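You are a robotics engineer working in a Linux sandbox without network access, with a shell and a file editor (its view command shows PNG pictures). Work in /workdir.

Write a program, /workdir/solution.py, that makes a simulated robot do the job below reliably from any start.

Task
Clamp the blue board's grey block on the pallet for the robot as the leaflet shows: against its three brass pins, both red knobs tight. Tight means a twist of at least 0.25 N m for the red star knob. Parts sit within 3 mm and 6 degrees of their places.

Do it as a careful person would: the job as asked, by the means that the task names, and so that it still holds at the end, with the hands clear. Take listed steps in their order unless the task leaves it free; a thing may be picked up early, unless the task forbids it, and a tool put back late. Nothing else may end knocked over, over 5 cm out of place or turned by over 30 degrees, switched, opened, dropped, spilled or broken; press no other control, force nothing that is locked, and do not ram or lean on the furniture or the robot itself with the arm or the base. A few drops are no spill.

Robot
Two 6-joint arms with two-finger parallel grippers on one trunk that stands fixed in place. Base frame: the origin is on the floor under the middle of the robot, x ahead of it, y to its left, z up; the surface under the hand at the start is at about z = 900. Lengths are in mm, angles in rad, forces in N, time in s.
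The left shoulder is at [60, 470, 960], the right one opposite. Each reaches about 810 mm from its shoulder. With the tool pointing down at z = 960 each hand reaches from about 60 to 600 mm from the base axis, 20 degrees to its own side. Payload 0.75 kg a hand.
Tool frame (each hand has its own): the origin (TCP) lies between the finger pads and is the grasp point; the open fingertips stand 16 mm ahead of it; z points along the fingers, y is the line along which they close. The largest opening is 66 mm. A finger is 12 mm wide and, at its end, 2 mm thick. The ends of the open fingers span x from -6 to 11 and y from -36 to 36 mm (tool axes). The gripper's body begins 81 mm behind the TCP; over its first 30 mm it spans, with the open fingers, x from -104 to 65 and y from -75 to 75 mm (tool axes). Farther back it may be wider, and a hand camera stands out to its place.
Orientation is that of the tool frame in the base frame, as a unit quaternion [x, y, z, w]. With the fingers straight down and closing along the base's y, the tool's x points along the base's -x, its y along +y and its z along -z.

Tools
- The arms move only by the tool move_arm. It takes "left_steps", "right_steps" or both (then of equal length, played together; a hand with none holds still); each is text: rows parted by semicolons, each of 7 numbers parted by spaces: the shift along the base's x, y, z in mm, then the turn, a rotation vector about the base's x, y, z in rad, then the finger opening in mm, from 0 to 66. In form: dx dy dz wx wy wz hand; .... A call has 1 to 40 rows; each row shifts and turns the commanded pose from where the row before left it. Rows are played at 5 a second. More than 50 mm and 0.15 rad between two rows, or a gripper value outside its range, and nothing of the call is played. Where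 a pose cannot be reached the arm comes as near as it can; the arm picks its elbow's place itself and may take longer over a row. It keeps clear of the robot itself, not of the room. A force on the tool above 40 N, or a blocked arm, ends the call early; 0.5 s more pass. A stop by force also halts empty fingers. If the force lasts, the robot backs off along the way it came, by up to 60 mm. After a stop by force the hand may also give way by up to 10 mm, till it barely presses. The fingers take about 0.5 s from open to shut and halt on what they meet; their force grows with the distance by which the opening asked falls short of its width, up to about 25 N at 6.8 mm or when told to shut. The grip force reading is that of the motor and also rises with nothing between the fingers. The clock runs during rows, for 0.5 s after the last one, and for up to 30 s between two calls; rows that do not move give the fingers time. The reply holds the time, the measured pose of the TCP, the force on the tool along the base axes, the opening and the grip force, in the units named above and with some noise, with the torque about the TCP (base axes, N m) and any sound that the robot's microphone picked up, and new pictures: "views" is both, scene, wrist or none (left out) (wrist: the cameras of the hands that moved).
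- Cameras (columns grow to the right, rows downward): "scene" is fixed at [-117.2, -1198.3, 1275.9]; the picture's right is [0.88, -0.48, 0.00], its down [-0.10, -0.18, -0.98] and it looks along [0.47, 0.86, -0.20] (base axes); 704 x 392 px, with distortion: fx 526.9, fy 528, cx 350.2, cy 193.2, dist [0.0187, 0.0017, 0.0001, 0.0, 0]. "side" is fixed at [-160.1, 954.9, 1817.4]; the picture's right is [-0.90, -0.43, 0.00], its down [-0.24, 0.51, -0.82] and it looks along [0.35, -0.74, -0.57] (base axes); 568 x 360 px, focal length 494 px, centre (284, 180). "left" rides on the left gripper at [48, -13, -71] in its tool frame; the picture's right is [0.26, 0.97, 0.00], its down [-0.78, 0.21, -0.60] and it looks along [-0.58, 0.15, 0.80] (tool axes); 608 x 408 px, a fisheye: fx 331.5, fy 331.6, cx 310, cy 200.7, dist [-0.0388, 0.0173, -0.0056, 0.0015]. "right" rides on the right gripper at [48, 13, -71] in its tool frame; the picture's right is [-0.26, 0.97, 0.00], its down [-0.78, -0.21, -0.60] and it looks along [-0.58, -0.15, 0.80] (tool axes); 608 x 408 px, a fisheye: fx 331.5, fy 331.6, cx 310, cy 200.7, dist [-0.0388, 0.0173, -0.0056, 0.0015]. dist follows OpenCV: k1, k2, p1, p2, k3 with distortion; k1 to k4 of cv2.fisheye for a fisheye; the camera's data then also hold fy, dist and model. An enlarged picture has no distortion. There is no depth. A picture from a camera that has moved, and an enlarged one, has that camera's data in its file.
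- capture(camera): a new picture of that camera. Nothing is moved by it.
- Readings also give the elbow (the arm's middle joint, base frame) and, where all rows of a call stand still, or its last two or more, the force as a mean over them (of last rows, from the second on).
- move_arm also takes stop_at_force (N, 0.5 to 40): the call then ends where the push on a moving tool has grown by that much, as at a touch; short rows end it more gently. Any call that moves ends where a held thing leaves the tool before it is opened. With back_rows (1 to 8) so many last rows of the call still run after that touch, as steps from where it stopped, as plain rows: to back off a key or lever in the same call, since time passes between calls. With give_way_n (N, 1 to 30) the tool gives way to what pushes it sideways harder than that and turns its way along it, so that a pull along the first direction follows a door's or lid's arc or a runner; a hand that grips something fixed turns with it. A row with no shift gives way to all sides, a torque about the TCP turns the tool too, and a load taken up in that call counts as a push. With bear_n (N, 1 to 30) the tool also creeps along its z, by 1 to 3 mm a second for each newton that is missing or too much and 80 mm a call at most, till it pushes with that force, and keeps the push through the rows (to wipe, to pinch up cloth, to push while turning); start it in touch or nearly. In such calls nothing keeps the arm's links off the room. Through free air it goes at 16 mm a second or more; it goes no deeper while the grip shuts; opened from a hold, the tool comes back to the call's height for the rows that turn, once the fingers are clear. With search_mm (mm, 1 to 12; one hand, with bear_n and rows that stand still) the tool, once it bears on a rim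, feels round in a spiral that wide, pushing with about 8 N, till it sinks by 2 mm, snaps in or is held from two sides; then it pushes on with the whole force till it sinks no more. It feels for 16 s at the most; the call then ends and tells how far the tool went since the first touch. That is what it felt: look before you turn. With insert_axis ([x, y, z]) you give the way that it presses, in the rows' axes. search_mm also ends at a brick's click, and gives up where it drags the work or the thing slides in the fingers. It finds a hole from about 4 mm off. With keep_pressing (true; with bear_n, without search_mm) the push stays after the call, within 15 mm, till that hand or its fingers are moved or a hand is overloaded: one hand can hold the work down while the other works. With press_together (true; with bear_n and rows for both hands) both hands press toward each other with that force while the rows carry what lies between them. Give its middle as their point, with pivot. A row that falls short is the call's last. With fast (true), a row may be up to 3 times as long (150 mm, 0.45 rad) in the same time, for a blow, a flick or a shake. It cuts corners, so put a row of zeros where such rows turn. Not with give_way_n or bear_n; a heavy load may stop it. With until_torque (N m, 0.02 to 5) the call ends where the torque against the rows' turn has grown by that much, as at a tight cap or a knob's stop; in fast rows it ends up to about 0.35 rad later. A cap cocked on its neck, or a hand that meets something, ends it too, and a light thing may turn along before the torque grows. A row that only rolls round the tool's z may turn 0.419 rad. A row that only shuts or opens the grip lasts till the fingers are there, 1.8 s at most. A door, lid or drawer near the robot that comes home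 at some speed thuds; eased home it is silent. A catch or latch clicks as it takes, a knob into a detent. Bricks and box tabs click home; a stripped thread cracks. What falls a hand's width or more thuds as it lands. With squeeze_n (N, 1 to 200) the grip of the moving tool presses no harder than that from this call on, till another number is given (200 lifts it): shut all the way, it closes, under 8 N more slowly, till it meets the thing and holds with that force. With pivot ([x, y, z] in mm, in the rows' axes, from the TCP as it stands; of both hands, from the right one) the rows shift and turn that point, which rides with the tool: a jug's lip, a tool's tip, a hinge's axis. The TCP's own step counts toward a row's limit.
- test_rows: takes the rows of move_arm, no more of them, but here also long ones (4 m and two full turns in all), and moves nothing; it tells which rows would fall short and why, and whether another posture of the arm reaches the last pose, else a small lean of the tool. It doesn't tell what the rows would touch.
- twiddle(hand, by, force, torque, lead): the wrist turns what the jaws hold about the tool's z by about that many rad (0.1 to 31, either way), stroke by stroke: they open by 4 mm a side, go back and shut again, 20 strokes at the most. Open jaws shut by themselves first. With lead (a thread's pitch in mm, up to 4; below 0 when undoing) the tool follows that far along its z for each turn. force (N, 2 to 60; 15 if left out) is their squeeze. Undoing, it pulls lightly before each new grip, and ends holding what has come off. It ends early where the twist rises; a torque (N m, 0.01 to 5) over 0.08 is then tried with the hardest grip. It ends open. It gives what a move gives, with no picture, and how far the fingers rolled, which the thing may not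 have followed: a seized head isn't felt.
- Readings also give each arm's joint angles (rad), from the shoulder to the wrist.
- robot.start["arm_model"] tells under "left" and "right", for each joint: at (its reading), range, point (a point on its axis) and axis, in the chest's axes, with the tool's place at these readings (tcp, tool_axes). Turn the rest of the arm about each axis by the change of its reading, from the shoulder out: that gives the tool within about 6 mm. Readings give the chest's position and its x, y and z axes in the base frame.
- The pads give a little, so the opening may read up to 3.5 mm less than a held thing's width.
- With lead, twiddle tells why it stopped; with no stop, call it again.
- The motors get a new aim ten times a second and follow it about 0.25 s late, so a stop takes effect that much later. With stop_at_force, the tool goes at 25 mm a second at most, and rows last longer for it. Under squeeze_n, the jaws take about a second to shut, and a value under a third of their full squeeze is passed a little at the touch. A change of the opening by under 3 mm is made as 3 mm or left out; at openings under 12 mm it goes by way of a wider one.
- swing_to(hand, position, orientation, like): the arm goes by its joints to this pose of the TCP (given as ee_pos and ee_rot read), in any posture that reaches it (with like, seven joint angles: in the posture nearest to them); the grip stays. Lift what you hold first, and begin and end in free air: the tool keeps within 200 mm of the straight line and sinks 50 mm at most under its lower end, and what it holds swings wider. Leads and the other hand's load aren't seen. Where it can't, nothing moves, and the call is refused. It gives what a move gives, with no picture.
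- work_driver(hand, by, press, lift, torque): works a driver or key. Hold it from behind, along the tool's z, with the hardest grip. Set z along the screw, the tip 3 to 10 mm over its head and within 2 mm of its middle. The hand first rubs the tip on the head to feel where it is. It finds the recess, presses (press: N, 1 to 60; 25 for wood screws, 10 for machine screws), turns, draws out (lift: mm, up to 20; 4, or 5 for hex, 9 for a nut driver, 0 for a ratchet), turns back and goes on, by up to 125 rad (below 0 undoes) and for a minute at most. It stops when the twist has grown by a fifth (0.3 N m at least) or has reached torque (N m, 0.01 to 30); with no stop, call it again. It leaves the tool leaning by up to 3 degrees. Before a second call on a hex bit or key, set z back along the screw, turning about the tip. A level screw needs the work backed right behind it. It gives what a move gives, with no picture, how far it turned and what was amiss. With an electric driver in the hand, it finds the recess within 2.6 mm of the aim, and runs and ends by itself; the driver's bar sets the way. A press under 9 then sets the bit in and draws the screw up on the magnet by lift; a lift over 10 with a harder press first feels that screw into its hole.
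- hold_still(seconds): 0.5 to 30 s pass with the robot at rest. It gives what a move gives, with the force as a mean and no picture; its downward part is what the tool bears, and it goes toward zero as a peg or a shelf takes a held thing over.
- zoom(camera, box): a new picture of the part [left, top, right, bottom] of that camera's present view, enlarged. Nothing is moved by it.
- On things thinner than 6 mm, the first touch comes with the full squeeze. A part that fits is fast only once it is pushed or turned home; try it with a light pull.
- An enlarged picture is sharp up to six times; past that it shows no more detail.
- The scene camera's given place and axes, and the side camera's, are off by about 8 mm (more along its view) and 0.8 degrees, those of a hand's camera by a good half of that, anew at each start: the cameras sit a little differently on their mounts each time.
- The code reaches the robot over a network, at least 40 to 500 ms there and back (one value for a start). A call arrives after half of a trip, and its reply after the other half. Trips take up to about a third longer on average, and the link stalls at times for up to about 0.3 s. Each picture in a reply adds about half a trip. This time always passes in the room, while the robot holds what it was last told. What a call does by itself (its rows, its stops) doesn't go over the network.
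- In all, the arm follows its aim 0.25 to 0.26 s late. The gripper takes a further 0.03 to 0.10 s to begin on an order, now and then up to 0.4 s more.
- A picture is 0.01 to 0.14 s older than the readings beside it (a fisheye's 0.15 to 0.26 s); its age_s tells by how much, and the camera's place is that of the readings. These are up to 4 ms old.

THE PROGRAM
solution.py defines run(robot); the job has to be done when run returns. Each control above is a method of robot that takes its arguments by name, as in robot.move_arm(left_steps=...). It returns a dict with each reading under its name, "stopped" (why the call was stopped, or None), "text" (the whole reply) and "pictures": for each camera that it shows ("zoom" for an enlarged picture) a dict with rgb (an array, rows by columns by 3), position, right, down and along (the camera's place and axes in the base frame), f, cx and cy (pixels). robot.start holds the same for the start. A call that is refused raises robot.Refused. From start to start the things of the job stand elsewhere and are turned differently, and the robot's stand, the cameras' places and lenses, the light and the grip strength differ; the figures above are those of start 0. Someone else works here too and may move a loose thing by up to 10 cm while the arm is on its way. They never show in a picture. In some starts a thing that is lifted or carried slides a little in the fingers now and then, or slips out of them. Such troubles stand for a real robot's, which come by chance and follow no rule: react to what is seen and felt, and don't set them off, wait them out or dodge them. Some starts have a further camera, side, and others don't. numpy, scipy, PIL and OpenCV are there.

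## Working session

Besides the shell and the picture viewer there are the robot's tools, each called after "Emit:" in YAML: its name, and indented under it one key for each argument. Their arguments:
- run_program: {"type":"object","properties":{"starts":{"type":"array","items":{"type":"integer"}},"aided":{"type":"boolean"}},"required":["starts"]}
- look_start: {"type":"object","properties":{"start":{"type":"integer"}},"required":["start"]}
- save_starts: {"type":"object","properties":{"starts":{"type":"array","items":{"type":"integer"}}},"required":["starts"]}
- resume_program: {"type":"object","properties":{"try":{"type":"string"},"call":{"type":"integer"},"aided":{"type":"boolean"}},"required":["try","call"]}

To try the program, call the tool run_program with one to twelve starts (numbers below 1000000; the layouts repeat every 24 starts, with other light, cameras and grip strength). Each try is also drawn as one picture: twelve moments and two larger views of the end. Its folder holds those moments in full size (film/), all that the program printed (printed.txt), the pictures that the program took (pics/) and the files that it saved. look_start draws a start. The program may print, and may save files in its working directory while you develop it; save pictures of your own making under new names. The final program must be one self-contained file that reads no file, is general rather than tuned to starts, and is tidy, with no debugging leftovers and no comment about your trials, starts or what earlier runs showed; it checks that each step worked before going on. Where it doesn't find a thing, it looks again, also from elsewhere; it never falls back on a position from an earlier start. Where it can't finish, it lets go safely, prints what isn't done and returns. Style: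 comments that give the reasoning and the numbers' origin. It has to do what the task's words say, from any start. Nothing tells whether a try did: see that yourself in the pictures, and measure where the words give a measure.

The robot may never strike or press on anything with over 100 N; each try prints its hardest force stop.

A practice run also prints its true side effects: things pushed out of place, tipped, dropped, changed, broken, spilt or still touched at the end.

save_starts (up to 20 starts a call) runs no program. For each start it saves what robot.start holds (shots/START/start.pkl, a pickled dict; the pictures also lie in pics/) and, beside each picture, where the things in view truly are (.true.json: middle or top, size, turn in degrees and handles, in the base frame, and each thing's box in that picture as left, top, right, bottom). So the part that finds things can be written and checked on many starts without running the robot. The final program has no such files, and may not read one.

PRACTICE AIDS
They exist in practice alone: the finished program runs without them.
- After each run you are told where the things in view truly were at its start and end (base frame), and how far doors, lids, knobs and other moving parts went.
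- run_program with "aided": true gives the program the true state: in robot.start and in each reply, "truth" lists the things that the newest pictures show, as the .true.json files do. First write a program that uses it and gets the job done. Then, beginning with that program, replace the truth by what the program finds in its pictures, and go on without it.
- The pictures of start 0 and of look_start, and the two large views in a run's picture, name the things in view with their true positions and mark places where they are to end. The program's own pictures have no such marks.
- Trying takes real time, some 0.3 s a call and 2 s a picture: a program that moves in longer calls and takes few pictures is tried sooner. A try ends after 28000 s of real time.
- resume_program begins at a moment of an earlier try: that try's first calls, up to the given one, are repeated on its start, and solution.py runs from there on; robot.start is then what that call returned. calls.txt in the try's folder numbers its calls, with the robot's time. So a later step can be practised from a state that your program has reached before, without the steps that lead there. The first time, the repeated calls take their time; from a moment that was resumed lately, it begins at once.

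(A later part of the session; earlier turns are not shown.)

```bash
cd /workdir; ls; wc -l src/*.py; cat src/10_geometry.py src/25_things.py
```

```text
a1.py
a10.py
a11.py
a12.py
a13.py
a14.py
a15.py
a16.py
a17.py
a18.py
a19.py
a2.py
a20.py
a21.py
a22.py
a23.py
a24.py
a25.py
a26.py
a27.py
a28.py
a29.py
a3.py
a30.py
a31.py
a32.py
a33.py
a34.py
a35.py
a4.py
a5.py
a6.py
a7.py
a8.py
a9.py
build.py
bviews.pkl
desc.py
dev
ed.py
lg.sh
lib.py
m.png
m2.png
mont.py
o1.txt
o2.txt
pics
pnp.pkl
puts.py
runs
shots
solution.py
src
src_v13
src_v15
start0
tr.py
views.pkl
   86 src/10_geometry.py
  133 src/20_shapes.py
  152 src/25_things.py
  158 src/30_vision.py
   43 src/35_terrain.py
  136 src/37_search.py
  377 src/40_arm.py
  344 src/50_scene.py
  136 src/60_plan.py
  335 src/70_job.py
 1900 total
from collections import namedtuple
from contextlib import suppress
from copy import copy
from functools import cached_property, lru_cache
from itertools import permutations

import cv2
import numpy as np
from scipy.spatial.transform import Rotation

# ---------------------------------------------------------------- geometry
# Lengths are in mm, angles in rad, poses are 4 x 4 matrices (or stacks of them).

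DEG = np.pi / 180
EX, EY, EZ = np.eye(3)
norm = np.linalg.norm


class Setback(Exception):
    """A step did not work; the caller looks again and retries."""


class Blocked(Setback):
    """A hand did not get to where it was sent."""


def unit(v):
    return v / (norm(v, axis=-1, keepdims=True) + 1e-12)


def pose(R=np.eye(3), p=(0, 0, 0)):
    R, p = np.asarray(R, float), np.asarray(p, float)
    T = np.zeros(np.broadcast_shapes(R.shape[:-2], p.shape[:-1]) + (4, 4))
    T[..., :3, :3], T[..., :3, 3], T[..., 3, 3] = R, p, 1
    return T


def shift(x=0, y=0, z=0):
    return pose(p=np.stack(np.broadcast_arrays(x, y, z), -1))


def rot(vector):
    return Rotation.from_rotvec(vector).as_matrix()


def rotvec(R):
    return Rotation.from_matrix(R).as_rotvec()


def turn(axis, angle):
    return pose(rot(np.multiply.outer(angle, axis)))


def inv(T):
    Rt = np.swapaxes(T[..., :3, :3], -1, -2)
    return pose(Rt, -(Rt @ T[..., :3, 3:])[..., 0])


def apply(T, points):
    """Points under one pose, or (n, 3) points under each pose of a stack."""
    p = T[:3, 3] if T.ndim == 2 else T[:, None, :3, 3]
    return np.asarray(points, float) @ np.swapaxes(T[..., :3, :3], -1, -2) + p


def nudge(T, twist):
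    """T shifted by twist[:3] and turned about its own origin by twist[3:], in outer axes."""
    return pose(rot(twist[..., 3:]) @ T[:3, :3], T[:3, 3] + twist[..., :3])


def gap(A, B):
    """The twist for which nudge(A, twist) is B."""
    return np.r_[B[:3, 3] - A[:3, 3], rotvec(B[:3, :3] @ A[:3, :3].T)]


def spread(sigmas, R=np.eye(3)):
    """Covariance of a twist with these standard deviations along the axes R."""
    M = np.kron(np.eye(2), R) * np.asarray(sigmas, float)
    return M @ M.T


def yaw_of(v):
    return np.arctan2(v[..., 1], v[..., 0])


def wrap(angle):
    return (angle + np.pi) % (2 * np.pi) - np.pi
# ---------------------------------------------------------------- the things
# The program works in the pallet's frame: origin in the middle of its top, x away
# from the robot, y to the left. Sizes are those of the kit, measured in close-ups.

BENCH, BOARD_TOP = -24.0, -4.2  # the pallet is 24 thick, the board 20
PIN_HOLES = [(25.4, 22), (25.4, -22), (0, 44.4)]  # the one between the others comes first
PILLAR_HOLES = [(0, 102), (0, -102)]
STUDS = [(0, 66), (0, -66)]
STUD_TOP = 85.0
BOARD_HOLES = [(-60, 25), (-60, 75), (-60, 125), (60, 60), (60, 120)]

STUD_RODS = [rod(4.7, 0, STUD_TOP, DARK, x, y, 5) for x, y in STUDS]
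PALLET = Shape(
    "pallet", [box(-65, 65, -125, 125, BENCH, 0)] + STUD_RODS, drawn=STUD_RODS,
    marks=[loop(oblong(-62, -48, -125, 125, 0), YELLOW, 6),
           loop(oblong(-65, 65, -125, 125, 0), ANY, 12)]
    + [loop(circle(6.05, 0, x, y, 16), DARK) for x, y in PIN_HOLES + PILLAR_HOLES]
    + [loop(circle(4.75, 0, x, y, 16), DARK) for x in (-36, 36) for y in (-110, 110)])
# The board's sides may lie in deep shade, so only its top is sure to be blue.
SLAB = box(-95, 95, -150, 150, -20, 0, ANY, 12)
BOARD = Shape(
    "board", [SLAB] + [box(-80, 18, y - 3, y + 3, 0, 7) for y in (-111, -65)], drawn=[SLAB], slack=0.8,
    marks=[loop(oblong(-95, 95, -150, 150, 0), BLUE, 6)]
    + [loop(circle(5.5, -0.55, x, y, 16), DARK) for x, y in BOARD_HOLES])


def lathe(tint, *profile):
    """The solids of a round thing, from pairs of radius and height, bottom up."""
    return [Solid(circle(*a), circle(*b), tint, 2.5)
            for a, b in zip(profile, profile[1:]) if b[1] > a[1]]


def strap_outline(z):
    return np.c_[[-48, 26, 44, 44, 26, -48], [-13, -13, -7, 7, 13, 13], np.full(6, float(z))]


def star_outline(z):
    angles = (60 * np.arange(6)[:, None] + [-5.7, 5.7, 16.6, 43.4]).ravel() * DEG
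    radii = np.tile([16.6, 16.6, 20, 20], 6)
    return np.c_[radii * np.cos(angles), radii * np.sin(angles), np.full(24, z)]


class Loose(Shape):
    """A thing that may lie anywhere, any way up.

    turns: how many turns about z leave it alike; flips: whether it is alike upside down.
    colour: a tint, and the least share of it that the thing shows in any light.
    """

    def __init__(self, name, solids, turns, flips, colour=(ANY, 0), **more):
        super().__init__(name, solids, **more)
        self.colour, self.round, self.foot = colour, turns > 6, -self.corners[:, 2].min()
        self.twins = turn(EZ, 2 * np.pi * np.arange(turns) / turns)
        if flips:
            self.twins = np.vstack([self.twins, self.twins @ turn(EX, np.pi)])


def grasp(width, holds, frame=np.eye(4), leans=np.arange(-180, 180, 7.5)):
    """Grips that close along a frame's y on that width, as rows of pose, width and cost.

    holds: x, z and cost of the places to grip. The fingertips, 16 mm ahead of the TCP
    and 2.5 mm aside, should reach well past them.
    """
    return [(frame @ shift(x, 0, z) @ turn(EY, np.pi + lean * DEG) @ shift(-2.5, 0, past - 16),
             width, cost + shallow)
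            for x, z, cost in holds for past, shallow in ((9, 0), (4.5, 0.6)) for lean in leans]


class Kind(Loose):
    """A kind of part, which stands upright in its own frame.

    weight: in N. goals: its places on the pallet. entry: how far it sinks there after the
    first touch. sides: the ways in which it may be laid down on a flat surface.
    """

    def __init__(self, name, solids, weight, grips, goals, entry, sides, **more):
        super().__init__(name, solids, **more)
        self.weight, self.goals, self.entry, self.sides = weight, goals, entry, sides
        self.grips, self.widths, self.grip_costs = (np.array(column) for column in zip(*grips))


UPRIGHT, TOPPLED, FROM_ABOVE = np.eye(4), turn(EY, np.pi / 2), np.arange(-75, 76, 7.5)
PIN = Kind(
    "pin", lathe(ANY, (3.9, -26), (4.85, -25), (4.85, -12), (8, -12), (8, 10.5), (6.9, 12)),
    weight=0.5, turns=24, flips=False, colour=(YELLOW, 0.07), sides=[TOPPLED],
    grips=grasp(16, [(0, 4, 0)], leans=np.arange(-105, 106, 7.5))
    + grasp(16, [(0, -4, 0.5)], leans=np.arange(105, 256, 15))
    + sum((grasp(38, [(0, 0, 2)], shift(z=-7) @ turn(EX, way * np.pi / 2), [0]) for way in (1, -1)), []),
    goals=[shift(x, y, 12) for x, y in PIN_HOLES], entry=14)
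BLOCK = Kind(
    "block", [box(-36, 36, -17, 17, -32, 32)],
    weight=4.2, turns=2, flips=True, sides=[UPRIGHT, TOPPLED],
    grips=grasp(34, [(0, 12, 0), (0, 22, 0.3), (12, 22, 1), (-12, 22, 1)], leans=FROM_ABOVE)
    + grasp(34, [(12, 8, 1)], leans=np.arange(15, 106, 7.5))
    + grasp(34, [(-12, 8, 1)], leans=-np.arange(15, 106, 7.5))
    + grasp(64, [(15, 4, 3)], turn(EX, np.pi / 2), np.arange(0, 76, 7.5))
    + grasp(64, [(-15, 4, 3)], turn(EX, np.pi / 2), -np.arange(0, 76, 7.5)),
    goals=[shift(0.4, 0.4, 32) @ turn(EZ, np.pi / 2)], entry=0)
PILLAR = Kind(
    "pillar", lathe(ANY, (3.9, -43), (4.85, -42), (4.85, -32), (11, -32),
                    (11, 32), (4.85, 32), (4.85, 42), (3.9, 43)),
    weight=2, turns=24, flips=True, sides=[TOPPLED],
    grips=grasp(22, [(0, 18, 0), (0, 5, 0.2)], leans=np.arange(-90, 91, 7.5)),
    goals=[shift(x, y, 32) for x, y in PILLAR_HOLES], entry=11)
STRAP = Kind(
    "strap", [Solid(strap_outline(-6), strap_outline(6), ANY, 3)],
    marks=[loop(circle(6.55, z, x, 0, 16), ANY) for x in (0, -36) for z in (-6, 6)],
    weight=2, turns=1, flips=True, colour=(DARK, -0.76), sides=[UPRIGHT],
    grips=grasp(26, [(-3, 1, 0), (-3, 4, 0.2), (-18, 2, 0.5), (12, 2, 0.5), (20, 2, 1.5)], leans=FROM_ABOVE)
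    + grasp(26, [(3, 1, 0.2), (3, 4, 0.4), (18, 2, 0.7), (-12, 2, 0.7)], turn(EZ, np.pi), FROM_ABOVE),
    goals=[shift(x, y, 70) @ turn(EZ, -np.sign(y) * np.pi / 2) for x, y in STUDS], entry=21)
KNOB = Kind(
    "knob", [rod(20, -8, 8), rod(10.5, -22, -8)],
    drawn=[Solid(star_outline(-8), star_outline(8), RED, 3).rims(), rod(10.5, -22, -8)], slack=3.8,
    weight=0.3, turns=6, flips=False, colour=(RED, 0.3), sides=[UPRIGHT, TOPPLED],
    grips=grasp(39, [(0, 1, 0)]) + grasp(39, [(0, 0, 1)], turn(EZ, np.pi / 6), np.arange(-180, 180, 15)),
    goals=[shift(x, y, 98) for x, y in STUDS], entry=9)
KINDS = [PIN, BLOCK, PILLAR, STRAP, KNOB]  # in the leaflet's order

# Things that are only kept clear of: the wrench's red grip, the swarf tin, and the room
# behind the pallet, where the leaflet leans back.
HANDLE = Loose("handle", [rod(10.7, -55, 55, RED)], 24, True, (RED, 0.3))
TIN = Loose("tin", [Solid(circle(41, -25), circle(45, 25), step=6)], 24, True)
BEHIND = Shape("behind", [Solid(oblong(108, 390, -260, 200, BENCH), oblong(215, 390, -260, 200, 250),
                                step=200)])
# Until the parts are found, the hands stay higher than any of them stands.
UNSEEN = Shape("unseen", [box(-500, 800, -900, 900, BENCH, 100, step=900)])


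def hand_shape(opening, sight=False):
    """The gripper in the tool frame; for sight, only what its own camera sees."""
    def section(side, x0, x1, inner, outer, z):
        return oblong(x0, x1, *sorted(side * (opening / 2 + y) for y in (inner, outer)), z)

    solids = []
    for side in (1, -1):
        solids += [Solid(section(side, -21.9, 19.1, 5.5, 26.6, -40),
                         section(side, -2.25, 7.75, 0.05, 1.7, 16.1), DARK, 2.5),
                   Solid(section(side, -29, 28, 7, 28, -78), section(side, -29, 28, 5.5, 28, -40))]
    if sight:
        return Shape("fingers", solids, drawn=[tip.outline_above(-24) for tip in solids[::2]])
    # The fingers' rail, the camera, the housing opposite it, and the motor with the wrist.
    return Shape("hand", solids + [box(*size, step=10) for size in (
        (-44, 32, -78, 78, -107, -76), (28, 68, -30, 30, -98, -66),
        (-120, -40, -26, 26, -140, -91), (-47, 34, -40, 40, -235, -100))])


@lru_cache(None)
def hand_points(*openings):
    """Points on the gripper at each of those openings, without those that lie inside it."""
    hands = map(hand_shape, openings)
    return np.unique(np.vstack([hand.points[hand.distance(hand.points) > -4.1] for hand in hands]), axis=0)
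```

```bash
cd /workdir; cat src/40_arm.py
```

```text
# ---------------------------------------------------------------- the arms

SHOULDER = np.eye(6)[1]


class Arm:
    """One arm: its kinematics, its moves and its camera."""

    STICK = 0.012  # half the shoulder's dead band: about 7 mm at the hand
    STRAY, SAG = 20, 22  # how far aside and how far below its way a travelling hand may get
    STIFFNESS = 1000 * np.array([80, 230, 240, 11, 56, 10])  # N mm per rad: a push against the lag

    def __init__(self, robot, name, calibration):
        self.robot, self.name, self.calibration = robot, name, calibration
        self.side = 1 if name == "left" else -1
        start = robot.start
        model = start["arm_model"][name]
        shoulder, elbow, wrist = np.array(model["point"])[[1, 3, 5]]
        self.upper, self.fore = norm(elbow - shoulder), norm(wrist - elbow)
        self.hand_length = norm(np.array(model["tcp"]) - wrist)
        self.chest = shift(*start["chest position"])
        self.shoulder = apply(self.chest, shoulder)
        # Angles here are those of the straight lines from joint to joint; the upper arm is cranked.
        crank = np.arctan2(60, 300)
        self.range = np.array(model["range"])[[0, 1, 3, 4, 5, 6]] + [0.04, -0.04]
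        self.range[1:3] += [[crank], [-crank]]
        # Plans keep to narrower limits: the upper arm stays off the robot's back, a straight
        # elbow or wrist is singular, and the forearm is kept from rolling over.
        self.limits = self.range + [0.06, -0.06]
        self.limits[1:5, 0], self.limits[3, 1] = (-0.6, 0.45, -1.9, 0.18), 1.9
        self.lens = start["pictures"][name]
        self.note(start)
        axes = np.array([self.lens[k] for k in ("right", "down", "along")]).T
        self.mount = inv(self.read) @ pose(rot(rotvec(axes)), self.lens["position"])
        self.aim, self.opening, self.lead = self.posture, 66, 0.0
        self.load = None  # the part in the hand
        # Which directions (tangents, in steps of 0.05) are off the picture or behind a finger.
        tangents = np.moveaxis(np.mgrid[-20:21, -20:21], 0, -1).reshape(-1, 2) / 20
        far = apply(self.mount, 300 * np.c_[tangents, np.ones(len(tangents))])
        self.blind = (hand_shape(66, True).hides(self.mount[:3, 3], far, 4)
                      | (np.abs(tangents) > [0.67, 0.57]).any(1)).reshape(41, 41)

    def note(self, reply):
        def value(key):
            return np.array(reply[f"{self.name}_{key}"], float)

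        TRACE["now"] = reply["t"]  #DBG
        self.read = pose(Rotation.from_quat(value("ee_rot")).as_matrix(), value("ee_pos"))
        self.force, self.torque = value("force"), value("ft_torque")
        self.width = float(np.clip(value("gripper_width"), 0, 66))
        self.stopped = reply["stopped"]
        self.reply = reply  #DBG

    def forward(self, q):
        """The tool pose as it is read, for joint angles (or a stack of them)."""
        q = np.moveaxis(q, -1, 0)
        return (shift(*self.shoulder) @ turn(EZ, q[0]) @ turn(EY, q[1]) @ shift(z=self.upper)
                @ turn(EY, q[2]) @ shift(z=self.fore) @ turn(EZ, q[3]) @ turn(EY, q[4])
                @ turn(EZ, q[5]) @ shift(z=self.hand_length))

    def joints(self, T):
        """Elbow-up joint angles for read poses; out of reach, the elbow stays bent by 0.3."""
        wrist = T[..., :3, 3] - self.hand_length * T[..., :3, 2] - self.shoulder
        bend = np.arccos(np.clip(((wrist ** 2).sum(-1) - self.upper ** 2 - self.fore ** 2)
                                 / (2 * self.upper * self.fore), -1, np.cos(0.3)))
        lean = (np.arctan2(norm(wrist[..., :2], axis=-1), wrist[..., 2])
                - np.arctan2(self.fore * np.sin(bend), self.upper + self.fore * np.cos(bend)))
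        W = turn(EY, -lean - bend) @ turn(EZ, -yaw_of(wrist)) @ T
        return np.stack([yaw_of(wrist), lean, bend, np.arctan2(W[..., 1, 2], W[..., 0, 2]),
                         np.arccos(np.clip(W[..., 2, 2], -1, 1)),
                         np.arctan2(W[..., 2, 1], -W[..., 2, 0])], -1)

    def slack(self, q):
        """How far the joints are from their limits."""
        return np.minimum(q - self.limits[:, 0], self.limits[:, 1] - q).min(-1)

    def tool_at(self, q, state=None):
        """Where the tool truly is, in the pallet's frame, when the joints read q."""
        base, offsets, _ = self.calibration.errors(self, state)
        return base @ self.forward(q + offsets)

    def solve(self, T):
        """The joint readings at which the tool truly is at T."""
        base, offsets, _ = self.calibration.errors(self)
        return self.joints(inv(base) @ T) - offsets

    @property
    def posture(self):
        return self.joints(self.read)

    @property
    def tool(self):
        return self.tool_at(self.posture)

    @property
    def foot(self):
        return apply(self.calibration.errors(self)[0], self.shoulder)

    @property
    def push(self):
        """The upward force on the tool. Friction shows mostly along the arm; that share is left out."""
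        line = apply(self.read, -self.hand_length * EZ) - self.shoulder
        return self.force[2] - line[2] * (self.force[:2] @ line[:2]) / (line[:2] @ line[:2])

    @property
    def lag(self):
        """How far the joints hang behind their aims, friction's share aside."""
        lag = self.aim - self.posture
        lag[1] = max(lag[1] - self.lead, -0.08)  # beyond that, its motor has no more to give
        return lag

    def moment(self, q, weight):
        """Gravity's moment at the shoulder in N m. Its motor lifts up to 12 and holds over 13."""
        elbow = self.upper * np.sin(q[..., 1])
        wrist = elbow + self.fore * np.sin(q[..., 1] + q[..., 2])
        tool = norm(self.forward(q)[..., :2, 3] - self.shoulder[:2], axis=-1)
        return (8 * elbow + 9.6 * wrist + (4.2 + weight) * tool) / 1000

    def rates(self, frame):
        """For each joint, the twist that it gives to a frame that rides with the hand."""
        here = self.tool @ frame
        return np.array([gap(here, T @ frame) for T in self.tool_at(self.posture + 1e-4 * np.eye(6))]) / 1e-4

    def camera(self, q, state=None):
        return self.tool_at(q, state) @ self.calibration.errors(self, state)[2]

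    def raised(self, q, height):
        """Postures that much higher: straight up while the arm reaches, then by the shoulder."""
        T = self.forward(q)
        wrist = T[..., :3, 3] - self.hand_length * T[..., :3, 2] - self.shoulder
        out = norm(wrist[..., :2], axis=-1)
        ceiling = np.sqrt(np.maximum((0.972 * (self.upper + self.fore)) ** 2 - out ** 2, 0))
        straight = np.clip(ceiling - wrist[..., 2], 0, height)
        q = self.joints(shift(z=straight) @ T)
        q[..., 1] -= (height - straight) / out
        return q

    def carried(self):
        return [(self.load.kind, self.tool @ self.load.held)] if self.load else []

    def outline(self, opening):
        """Points on the hand, as it is and at that opening, and on its load, in the tool frame."""
        points = hand_points(round(self.width), max(round(self.width), opening))
        if self.load:
            points = np.vstack([points, apply(self.load.held, self.load.kind.points)])
        return points

    def drive(self, aims, rest=0, **options):
        """Aim the joints at these angles, one set a row, and rest for some rows; tell whether all were played."""
        poses, steps = self.forward(np.vstack([self.aim, *aims])), []
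        for twist in map(gap, poses, poses[1:]):
            parts = int(max(norm(twist[:3]) / 49, norm(twist[3:]) / 0.149)) + 1  # a row's limits
            steps += [twist / parts] * parts
        rows = [" ".join(f"{value:.5f}" for value in (*step, self.opening))
                for step in [*steps, *np.zeros((rest, 6))]]
        for first in range(0, len(rows), 40):
            text = ";".join(rows[first:first + 40])
            self.note(self.robot.move_arm(**{f"{self.name}_steps": text}, **options))
            if self.stopped or norm(gap(self.read, poses[-1])[:3]) > 50 and first + 40 >= len(rows):
                self.stopped = self.stopped or "it fell short"
                say("STOPPED", self.name, self.stopped, self.reply["text"][:400] * (len(self.stopped) < 20))  #DBG
                break
        # After a stop, the robot aims at where it is.
        self.aim = self.posture if self.stopped else [self.aim, *aims][-1]
        keep("play", arm=self.name, path=aims, aim=self.aim, steps=steps, q=self.posture, force=self.force, torque=self.torque, width=self.width, load=self.load and self.load.kind.name, text=self.reply["text"] if "ound" in self.reply["text"] else "")  #DBG
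        return not self.stopped

    def play(self, postures=(), rest=0, **options):
        """Go through postures, one a row, with the lag that the joints have now.

        Friction holds the shoulder until its aim is STICK ahead, so its aim leads by that much.
        """
        path, leads = np.vstack([self.posture, *postures]), [self.lead]
        for change in np.diff(path[:, 1]):
            moves = abs(change) > 1e-9
            leads.append(moves * np.clip(leads[-1] + 8 * change, -self.STICK, self.STICK))
        aims = np.clip(path + self.lag + np.outer(leads, SHOULDER), *self.range.T)
        played = self.drive(aims[1:], rest, **options)
        self.lead = played * np.clip(leads[-1] + (path[-1] - self.posture)[1], -self.STICK, self.STICK)
        return played

    def bear(self, frame, force, lag):
        """Put a force on what a riding frame touches; lag is that of the joints in free air.

        The arm is 15 times stiffer lengthwise than crosswise, so a plain step into
        the work would also shove it sideways, and the pallet slides at about 10 N.
        """
        strain = self.rates(frame)[:, :3] @ force / self.STIFFNESS
        self.drive(np.linspace(self.aim, self.posture + lag + strain, 4)[1:], rest=1)
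        self.lead = 0.0

    def follow(self, postures, pace=30, rest=0, **options):
        """Pass through postures at up to pace mm (or 0.004 rad for each mm) a row."""
        postures = np.vstack([self.posture, postures])
        poses = self.forward(postures)
        legs = np.array([*map(gap, poses, poses[1:])])
        legs = np.maximum(norm(legs[:, :3], axis=1), 250 * norm(legs[:, 3:], axis=1))
        way = np.r_[0, np.cumsum(legs + 1e-6)]
        # The first and the last row are half as long as the rest, to start and end gently.
        rows = np.ones(int(way[-1] / pace) + 2)
        rows[[0, -1]] = 0.5
        marks = np.cumsum(rows) * way[-1] / rows.sum()
        return self.play(np.array([np.interp(marks, way, q) for q in postures.T]).T, rest, **options)

    def sweep(self, start, end, n=33):
        """Postures that take the wrist along a straight line while its joints turn evenly."""
        path = np.linspace(start, end, n)
        wrists = (self.forward(path[[0, -1]]) @ shift(z=-self.hand_length))[:, :3, 3]
        path[:, :3] = self.joints(pose(p=np.linspace(*wrists, n) + self.hand_length * EZ))[:, :3]
        return path

    def settle(self):
        """A stop shifts the robot's aim unseen; in free air no joint truly lags by over 0.025."""
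        self.aim = self.posture + np.clip(self.lag, -0.025, 0.025) + self.lead * SHOULDER

    def travel(self, goal, opening, terrain):
        """Go up, over what stands in the way, and as far down to a posture as is safe at speed."""
        path, points = self.sweep(self.posture, goal), self.outline(opening)
        heights = np.zeros(len(path))
        for _ in range(30):
            lack = self.SAG - terrain.headroom(self.tool_at(self.raised(path, heights)), points, self.STRAY)[0]
            if lack.max() < 1:
                break
            heights += np.clip(lack, 0, 15)
        else:
            raise Setback("no clear way for the hand")
        # No dips between two obstacles.
        level = self.forward(path)[:, 2, 3]
        crest = np.where(heights > 0, level + heights, 0)
        crest = np.minimum(np.maximum.accumulate(crest), np.maximum.accumulate(crest[::-1])[::-1])
        route = self.raised(path, np.maximum(heights, crest - level))
        self.rise(heights[0], 12)
        self.opening = opening
        self.settle()
        self.insist(self.follow(route, 22 if self.load else 32, rest=2))
        self.settle()

    def insist(self, played):
        if not played:
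            raise Blocked(f"the {self.name} arm was stopped: {self.stopped}")

    def jog(self, frame, twists, tilt=2 * DEG):
        """Move a frame that rides with the hand by small twists, each counted from where it is now.

        The sticky shoulder sits out what the other joints can do at the price of that much tilt.
        """
        q, twists = self.posture, np.atleast_2d(twists)
        here, J = self.tool @ frame, self.rates(frame)
        J[1], weights = 0, np.array([1, 1, 1, 25, 25, 25])
        changes = (twists * weights) @ np.linalg.pinv(J * weights)
        if norm((changes @ J - twists)[-1, 3:]) > tilt:
            changes = self.solve(nudge(here, twists) @ inv(frame)) - q
        self.insist(self.play(q + changes))

    def sink(self, T, frame, drop, gain=0.65, tilt=1.2 * DEG):
        """Lower a frame that rides with the hand toward T, steering it to the line above T."""
        now, q = self.tool @ frame, self.solve(T @ inv(frame))
        height = now[2, 3] - T[2, 3]
        here, there = (self.tool_at(self.raised(q, h)) @ frame for h in (height, height - drop))
        self.jog(frame, gain * gap(now, here) + gap(here, there), tilt)
        error = gap(T, self.tool @ frame)
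        say("      sink", float(drop), error * [1, 1, 1, 57, 57, 57], self.push, self.force, self.lead * 1000)  #DBG
        return error

    def reach(self, T, frame=np.eye(4), sideways=1.0, vertical=2.0):
        """Bring a frame to T by the readings: over it first, then down."""
        error, free, lag = gap(T, self.tool @ frame), self.push, self.lag
        for _ in range(16):
            aside = norm(error[:2])
            if aside < sideways and abs(error[2]) < vertical and norm(error[3:]) < 2 * DEG:
                return
            wait = error[2] > 0 and aside > 2 + 0.06 * error[2]
            error = self.sink(T, frame, 0 if wait else np.clip(0.65 * error[2], -20, 22), tilt=0.6 * DEG)
            if self.push > free + 10:
                self.bear(frame, np.zeros(3), lag)
                break
        if norm(error[:3]) > 2 * vertical:
            raise Blocked(f"the {self.name} hand met something on its way down")

    def fingers(self, opening):
        self.opening = opening
        self.play(rest=2)

    def rise(self, height, short=4):
        """Go straight up. A new load or a push takes up part of the way, so the readings decide."""
        start = self.posture
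        for _ in range(4):
            done = self.read[2, 3] - self.forward(start)[2, 3]
            if done < height - short:
                steps = np.linspace(done, height, 7)[1:]
                self.insist(self.follow(self.raised(np.tile(start, (6, 1)), steps), 12, rest=1))
        return done

    def picture(self, centre=(0, 0), half=0.75):
        """An enlarged picture of a square of the view, given in tangents off the lens's axis."""
        corners = np.add(centre, half * np.array([[-1, -1], [1, -1], [-1, 1], [1, 1]]))
        if self.lens.get("model") == "fisheye":
            off = norm(corners, axis=1, keepdims=True) + 1e-9
            corners = corners * np.arctan(off) / off
        u, v = (self.lens["f"] * corners + [self.lens["cx"], self.lens["cy"]]).T
        rows, columns = self.lens["rgb"].shape[:2]
        left, top = np.clip([u[::2].max(), v[:2].max()], 0, [columns - 60, rows - 60])
        right, bottom = np.clip([u[1::2].min(), v[2:].min()], [left + 60, top + 60], [columns, rows])
        window = [int(round(edge)) for edge in (left, top, right, bottom)]
        return self.robot.zoom(camera=self.name, box=window)["pictures"]["zoom"]


class Calibration:
    """A Kalman filter for where the board stands and for what the arms' readings get wrong.

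    The state: the board's x, y and yaw; then for each arm its base (a twist), six
    joint offsets and the camera's seat on the hand (a twist).
    """

    def __init__(self):
        self.reset()

    def reset(self):
        self.state = np.zeros(39)
        # The task gives some mm and up to 6 degrees for the hand, 5 mm and half a degree
        # for its camera. Where the robot stands is unknown but common to both arms.
        arm = [6, 6, 6, 0.005, 0.005, 0.005, 0.015, 0.015, 0.015, 0.05, 0.05, 0.07,
               5, 5, 5, 0.008, 0.008, 0.008]
        self.cov = np.diag(np.square([40, 40, 0.25] + arm + arm))
        for i, sigma in ((3, 300), (4, 300), (5, 15), (8, 0.3)):
            self.cov[np.ix_([i, i + 18], [i, i + 18])] += sigma ** 2
        self.state[[5, 23]] = BENCH - 900

    @staticmethod
    def span(arm):
        return np.arange(18) + (3 if arm.side > 0 else 21)

    def errors(self, arm, state=None):
        x = (self.state if state is None else state)[self.span(arm)]
        return nudge(arm.chest, x[:6]) @ inv(arm.chest), x[6:12], nudge(arm.mount, x[12:])

    def board(self, state=None):
        x = self.state if state is None else state
        return shift(x[0], x[1], BOARD_TOP) @ turn(EZ, x[2])

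    def centred_on(self, T, arms):
        """The state if T were the origin."""
        state, board = self.state.copy(), inv(T) @ self.board()
        state[:3] = *board[:2, 3], yaw_of(board[:, 0])
        for arm in arms:
            state[self.span(arm)[:6]] = gap(arm.chest, inv(T) @ self.errors(arm)[0] @ arm.chest)
        return state

    def unsettle(self, fixture, arms, size):
        """The pallet and the board lie loose: allow for one having slid by about size mm."""
        for twist in size * np.diag([1, 1, 0, 0, 0, 0.007])[[0, 1, 5]]:
            change = (self.centred_on(nudge(np.eye(4), twist), arms) - self.state
                      if fixture is PALLET else np.r_[twist[[0, 1, 5]], np.zeros(36)])
            self.cov = self.cov + np.outer(change, change)

    def loosen(self, arm, sigma):
        """Play and sag shift the joints a little with each change of posture or load."""
        joints = self.span(arm)[6:12]
        self.cov[joints, joints] += (sigma * np.array([1, 1, 1, 2, 2, 2])) ** 2

    def expect(self, relation):
        """For a pose that depends on the state: its value, Jacobian and covariance."""
        T = relation(self.state)
        J = np.array([gap(T, relation(self.state + d)) for d in 1e-4 * np.eye(39)]).T / 1e-4
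        return T, J, J @ self.cov @ J.T

    def learn(self, relation, T, prior, posterior):
        """Take in that a fit found that pose to be T, narrowing its covariance as given."""
        expected, J, own = self.expect(relation)
        gain = self.cov @ J.T @ np.linalg.inv(prior)
        step = np.zeros(39)
        for _ in range(4):
            step = gain @ (gap(relation(self.state + step), T) + J @ step)
        self.state = self.state + step
        self.cov = self.cov - gain @ (prior - posterior) @ gain.T
        # A large correction is itself in doubt.
        self.cov = (self.cov + self.cov.T) / 2 + np.diag((0.15 * step) ** 2)
```

```bash
cd /workdir; cat src/70_job.py
```

```text
# ---------------------------------------------------------------- the job

PITCH = 1.5  # of the M10 studs


class Job(Scene):
    """The steps of the leaflet. Each is checked, and what has gone wrong is planned anew."""

    failures = 0  # tries in a row that brought no part to its place

    def holds(self, arm, since):
        """Make sure that the fingers still have their load; the pads give up to 3.5 mm."""
        part = arm.load
        if part and not -6 < arm.width - part.width < 3:
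            arm.load = None
            self.lose(part, "is not in the fingers", np.linspace(since[:3, 3], arm.tool[:3, 3], 8))

    def check_load(self, arm):
        """See in a close-up how the load sits in the fingers; tell how far it has slid."""
        part, tool = arm.load, arm.tool
        self.holds(arm, tool)
        local = apply(inv(arm.camera(arm.posture)) @ tool @ part.held, part.kind.corners)
        tangents = local[:, :2] / local[:, 2:]
        half = min(np.ptp(tangents, axis=0).max() / 2 + 0.15, 0.75)
        view = self.view(arm, (tangents.min(0) + tangents.max(0)) / 2, half)
        fits = []
        # It can slide along the pads and turn between them: a little, or else farther.
        for slide, twist, tries in (2, 0.05, 5), (5, 0.2, 25):
            if not fits or fits[0].merit < 0.5:
                prior = spread([slide, 0.5, slide, 0.015, twist, 0.015], tool[:3, :3])
                fits.append(best_fit(part.kind, tool @ part.held, prior, [view], self.things(), tries, (24, 14, 9, 5, 3)))
        fit = fits[-1] if fits[-1].merit > fits[0].merit + 0.08 else fits[0]
        say("   load", view.number, part.kind.name, fit.seen, *[f.merit for f in fits], gap(part.held, inv(tool) @ fit.T) * [1, 1, 1, 57, 57, 57])  #DBG
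        keep("fit", n=view.number, cam=view.T, tool=tool, kind=part.kind.name, T=fit.T, T0=tool @ part.held, load=True)  #DBG
        before = apply(part.held, part.kind.corners)
        if fit.merit > 0.25:
            part.held = inv(tool) @ fit.T
        return norm(apply(part.held, part.kind.corners) - before, axis=1).max()

    def hover(self, arm, part, grip):
        """Bring the open hand over a part, and see that it and those round it are as they were."""
        cleared = []
        while True:
            view = self.go(arm, arm.solve(part.T @ grip))
            doubted = [part] * (not self.refit(part, [view])) + self.doubted(view)
            doubted = [other for other in doubted if other not in cleared]
            if not doubted:
                return
            self.confirm(doubted[0])
            cleared.append(doubted[0])

    def pick(self, move):
        arm, part = move.arm, move.part
        self.hover(arm, part, move.grip)
        arm.fingers(move.opening)
        arm.reach(part.T @ move.grip)
        arm.fingers(0)
        say("   shut", arm.width, arm.push, arm.reply[arm.name + "_grasp_force"])  #DBG
        # The pads centre the part and square it up; along them it stays as it was met.
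        aside = gap(inv(move.grip), inv(arm.tool) @ part.T)
        arm.load, part.held, part.width = part, nudge(inv(move.grip), aside * [1, 0, 1, 0, 1, 0]), move.width
        self.holds(arm, part.T)
        risen = arm.rise(part.kind.entry + 15)
        say("   lifted", arm.width, gap(part.T, arm.tool @ part.held)[:3], arm.push)  #DBG
        self.holds(arm, part.T)
        if risen < 8:
            raise Setback(f"the {part.kind.name} does not come up")

    def descend(self, arm, seat, foot, entry):
        """Lower the load till it stalls; return the height left.

        The hand then goes slack, with the lag that it had in free air, which is returned too.
        """
        lag, free = arm.lag, arm.push
        height = due = gap(seat, arm.tool @ foot)[2]
        # In free air, friction may hold the hand back by 10 mm. The last 2.5 mm the load may drop.
        while height > 0.5 and height - due < (14 if height > 2.5 else 4) and arm.push < free + 9:
            # Once it has entered, the hole steers it, and the hand only keeps it upright.
            due = min(due + 0.5, height) - 3
            height = arm.sink(seat, foot, 3, 0.6 * np.repeat([height > entry - 2, 1], 3))[2]
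            self.holds(arm, seat)
        arm.bear(foot, -arm.load.kind.weight * EZ, lag)
        say("      eased", gap(seat, arm.tool @ foot) * [1, 1, 1, 57, 57, 57], arm.push, arm.force)  #DBG
        return height, lag

    def lower(self, arm, place, T):
        """Seat the load at T; tell whether it is seated."""
        part, kind, entry = arm.load, arm.load.kind, place.entry
        special = kind if place.goal is not None else None
        if special is KNOB:
            T, entry = shift(z=entry) @ T, 0
        seat = shift(z=apply(T, kind.corners)[:, 2].min() - T[2, 3]) @ T
        foot = part.held @ inv(T) @ seat
        if special is BLOCK:
            # Down past the pins with 2.5 mm to spare, then lightly against them.
            for height in 32, 8:
                arm.reach(shift(-2.5, -2.5, height) @ seat, foot, 1, 3)
            seat = shift(0.7, 0.7) @ seat
            for _ in range(2):
                arm.sink(seat, foot, 0)
            return abs(self.descend(arm, seat, foot, -np.inf)[0]) < 3.5
        # A hole takes what comes within 2 mm of its middle. After a miss, try beside it.
        for aside in (0, 0), (1, -1), (-1, 1):
            arm.reach(shift(*aside, entry + 4.5) @ seat, foot, 0.8, 2)
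            height, lag = self.descend(arm, shift(*aside) @ seat, foot, entry)
            # A peg that is half in slides home when it is let go.
            if -3.5 < height < max(3.5, kind.round * entry / 2) and norm(gap(seat, arm.tool @ foot)[:2]) < 5:
                say("   put", part.kind.name, gap(seat, arm.tool @ foot) * [1, 1, 1, 57, 57, 57])  #DBG
                return special is not KNOB or self.start_thread(arm, seat[:3, 3], foot, lag)
            say("      PECK", gap(seat, arm.tool @ foot)[:3])  #DBG
            arm.rise(max(entry + 6 - height, 5))
        return False

    @staticmethod
    def swing(arm, axis, angle, **options):
        """Turn the hand about an upright axis, rising or sinking as the thread does."""
        angles = np.linspace(0, angle, int(abs(angle) / 0.05) + 2)
        screw = shift(*axis[:2], PITCH * angles / (2 * np.pi)) @ turn(EZ, angles) @ shift(*-axis[:2])
        before = arm.tool
        arm.follow(arm.solve(screw @ before), **options)
        return angle / 2 + wrap(yaw_of((arm.tool @ inv(before))[:, 0]) - angle / 2)

    def start_thread(self, arm, axis, foot, lag):
        """Turn the knob while it bears on its stud, and try with a light pull whether it has caught."""
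        arm.bear(foot, -4 * EZ, lag)
        self.swing(arm, axis, -FIRST_TURN, pace=18, rest=1)
        level = arm.tool[2, 3]
        arm.bear(foot, 7 * EZ, lag)
        say("      pull", arm.tool[2, 3] - level, arm.push, arm.force)  #DBG
        caught = arm.tool[2, 3] < level + 3
        arm.bear(foot, np.zeros(3), lag)
        return caught

    def release(self, arm, T, opening):
        """Let the load go at T, draw back and see that it is there."""
        part, arm.load = arm.load, None
        part.T, part.held = T, None
        arm.fingers(opening)
        if not self.refit(part, [self.go(arm, arm.posture)]):
            self.confirm(part)

    def put(self, arm, places):
        """Put the load down at one of the places, or else at a rest."""
        part, kind = arm.load, arm.load.kind
        for attempt in range(8):
            self.check_load(arm)
            terrain = self.terrain()
            choice = (attempt < 4 and landing(arm, places, terrain)
                      or landing(arm, rests(self, kind, terrain), terrain))
            if not choice:
                raise Setback(f"the {kind.name} sits too badly in the fingers")
            (place, T, opening), since = choice, arm.tool
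            over = arm.tool_at(arm.raised(arm.solve(T @ inv(part.held)), 36 if kind is BLOCK else place.entry + 20))
            try:
                self.go(arm, arm.solve(over), 0)
                self.holds(arm, since)
                if arm.tool[2, 3] > over[2, 3] + 20:
                    arm.reach(over, sideways=3, vertical=6)
                    self.look(arm)
                if self.check_load(arm) > 2.5:
                    continue
                if self.lower(arm, place, T):
                    break
            except Blocked as trouble:
                print(f"Setback: {trouble}.")
                say("SETBACK", trouble)  #DBG
            self.holds(arm, since)
            arm.rise(place.entry + 10)
        else:
            raise Setback(f"the {kind.name} does not go into its place")
        if kind is KNOB and place.goal is not None:
            T = shift(*T[:3, 3] + place.entry * EZ) @ turn(EZ, yaw_of((arm.tool @ part.held)[:, 0]))
        self.release(arm, T, opening)

    def tighten(self, arm, axis, room):
        """Turn on in small steps, by room at most; return the turn and whether the knob is tight.

        Friction falsifies the twist by up to 0.25 N m, so it has to read 0.55 twice running.
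        """
        turned, twists = 0, [0]
        for _ in range(int(min(room, 40 * DEG) / (2.5 * DEG))):
            turned += self.swing(arm, axis, -2.5 * DEG, rest=1)
            twists.append(arm.torque[2])
            say("      tighten", turned / DEG, arm.width, arm.force, arm.torque)  #DBG
            if min(twists[-2:]) > 0.55:
                return turned, True
        return turned, False

    def screw_down(self, knob):
        """Turn a knob clockwise, stroke by stroke, till it is tight on its strap."""
        arm, grip, high, low = widest_swing(self, knob)
        axis, yaw = KNOB.goals[knob.goal][:3, 3], None
        say("SCREW", arm.name, np.arccos(-grip[2, 2]) / DEG, high / DEG, low / DEG)  #DBG
        # The thread is six turns long; the strokes are enough for twelve.
        for _ in range(int(24 * np.pi / max(high - low - 30 * DEG, 30 * DEG))):
            # The pads lie flat on a lobe, or across two, every 30 degrees.
            lobe = yaw_of(knob.T[:, 0])
            start = high - (high - lobe + 5 * DEG) % (30 * DEG) + 5 * DEG
            if yaw is None:
                self.hover(arm, knob, turn(EZ, start - lobe) @ grip)
            else:
                self.swing(arm, axis, start - yaw, pace=35, rest=2)
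                if arm.stopped or not self.refit(knob, [self.look(arm)]):
                    raise Setback("the hand has lost the knob")
            arm.reach(shift(*axis[:2], knob.T[2, 3]) @ turn(EZ, start) @ grip, np.eye(4), 1.5, 2.5)
            lag = arm.lag
            arm.fingers(0)
            if abs(arm.width - KNOB.widths[0]) > 7:
                raise Setback("the hand has lost the knob")
            yaw = start + self.swing(arm, axis, low - start, pace=25, until_torque=0.3)
            say("   stroke", (yaw - start) / DEG, knob.T[2, 3], arm.width, arm.force, arm.torque, arm.stopped)  #DBG
            tight = False
            if arm.stopped or arm.torque[2] > 0.3:
                arm.bear(np.eye(4), np.zeros(3), lag)
                turned, tight = self.tighten(arm, axis, yaw - low)
                yaw += turned
            knob.T = knob.T @ turn(EZ, yaw - start)
            knob.T[2, 3] = max(knob.T[2, 3] + PITCH * (yaw - start) / (2 * np.pi), axis[2])
            arm.opening = 62
            arm.bear(np.eye(4), np.zeros(3), lag)
            if tight:
                arm.rise(40)
                self.confirm(knob)
                if knob.T[2, 3] > axis[2] + 2.5:
                    raise Setback("a knob is stiff before it bears on its strap")
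                knob.tight = True
                return
        raise Setback("a knob does not get tight")

    def note_goals(self):
        """Mark the parts that are at a goal, with half a millimetre and a degree in hand."""
        for part in self.parts:
            part.goal = None
            for number, goal in enumerate(part.kind.goals if part.kind in KINDS else []):
                off = part.T[:3, 3] - goal[:3, 3]
                if part.kind is KNOB:  # anywhere along its thread
                    off[2] -= np.clip(off[2], 0, KNOB.entry)
                axes = [2] if part.kind.round or part.kind is KNOB else [0, 2]
                askew = norm((goal @ part.kind.twins - part.T)[:, :3, axes], axis=1).max(1).min()
                if norm(off) < 2.5 and askew < 5 * DEG:
                    part.goal = number

    def carry(self, move, places=()):
        say("MOVE", move.part.kind.name, move.arm.name, np.arccos(-(move.part.T @ move.grip)[2, 2].clip(-1, 1)) / DEG, move.opening, move.part.T[:3, 3].round(), move.place.T[:3, 3].round())  #DBG
        self.pick(move)
        self.put(move.arm, [place for place in places if place.goal == move.place.goal] or [move.place])

    def advance(self, kind):
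        """Bring a part of this kind one move nearer to a free goal."""
        own = [part for part in self.parts if part.kind is kind]
        spins = turn(EZ, np.arange(0, 60 if kind is KNOB else 1, 15) * DEG)
        wishes = [[Place(T @ spin, kind.entry, number) for spin in spins]
                  for number, T in enumerate(kind.goals) if all(part.goal != number for part in own)]
        offers = [plan(self, part, wishes, max(self.failures - 2, 0)) for part in own if part.goal is None]
        # Share out the goals as cheaply as may be; easy parts go first and so make room for the others.
        moves = min(([offer[n] for n, offer in enumerate(order)] for order in permutations(offers)),
                    key=lambda moves: sum(min(move.cost, 1000) * 0.9 ** n for n, move in enumerate(moves)))
        for move in moves:
            if np.isfinite(move.cost):
                return self.carry(move, sum(wishes, []))
        raise Setback(f"no {kind.name} lies so that it can be gripped")

    def assemble(self):
        """Do whatever comes next in the leaflet, till nothing is left."""
        undone = None
        while self.failures < 12:
            self.find_lost()
            self.note_goals()
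            self.failures = 0 if undone not in (None, self.undone()) else self.failures + 1
            undone = self.undone()
            keep("state", state=self.calibration.state, cov=self.calibration.cov, parts=[(p.kind.name, p.T, p.held, p.goal, p.tight) for p in self.parts])  #DBG
            slack = [p for p in self.parts if p.kind is KNOB and p.goal is not None and not p.tight]
            left = [kind for kind in KINDS if any(p.kind is kind and p.goal is None for p in self.parts)]
            if slack:
                self.screw_down(slack[0])
            elif left:
                self.advance(left[0])
            else:
                return self.inspect()

    def inspect(self):
        """Look the finished pallet over from three sides."""
        parts, views = [part for part in self.parts if part.kind in KINDS], []
        points = np.vstack([apply(part.T, part.kind.points[::9]) for part in parts])
        for _ in range(3):
            views.append(self.look_at(points, 220, views))
        for part in parts:
            if not self.refit(part, views):
                self.confirm(part)
        self.note_goals()
        if self.undone():
            raise Setback("a part is out of place")

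    def undone(self):
        """What is not done, in words."""
        self.note_goals()
        counts = [(kind, sum(p.kind is kind and p.goal is not None and (p.tight or kind is not KNOB)
                             for p in self.parts)) for kind in KINDS]
        return ", ".join(f"{len(kind.goals) - done} x {kind.name}" for kind, done in counts
                         if done < len(kind.goals))

    def let_go(self):
        """Set down what is held, on whatever is under it, and draw the hand back."""
        for arm in self.out:
            with suppress(Setback):
                self.holds(arm, arm.tool)
                if arm.load:
                    self.descend(arm, shift(z=BENCH - arm.tool[2, 3]) @ arm.tool, np.eye(4), np.inf)
            with suppress(Setback):
                if arm.load:
                    self.release(arm, arm.tool @ arm.load.held, min(arm.load.width + 8, 66))
                else:
                    arm.fingers(max(arm.opening, min(arm.width + 10, 66)))
                    arm.rise(30)


def run(robot):
    job = Job(robot)
    for _ in range(25):
        try:
            if not job.surveyed:
                job.take_stock()
            job.assemble()
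            break
        except (Setback, robot.Refused) as trouble:
            print(f"Setback: {trouble}.")
            say("SETBACK", trouble)  #DBG
            job.let_go()
            # When nothing works several times running, the picture of the bench may be wrong.
            job.failures += 1
            job.surveyed &= job.failures not in (7, 8)
    for arm in job.arms:
        with suppress(Setback):
            job.park(arm)
    print(f"Not done: {job.undone()}." if job.undone() else "The block is clamped.")
```

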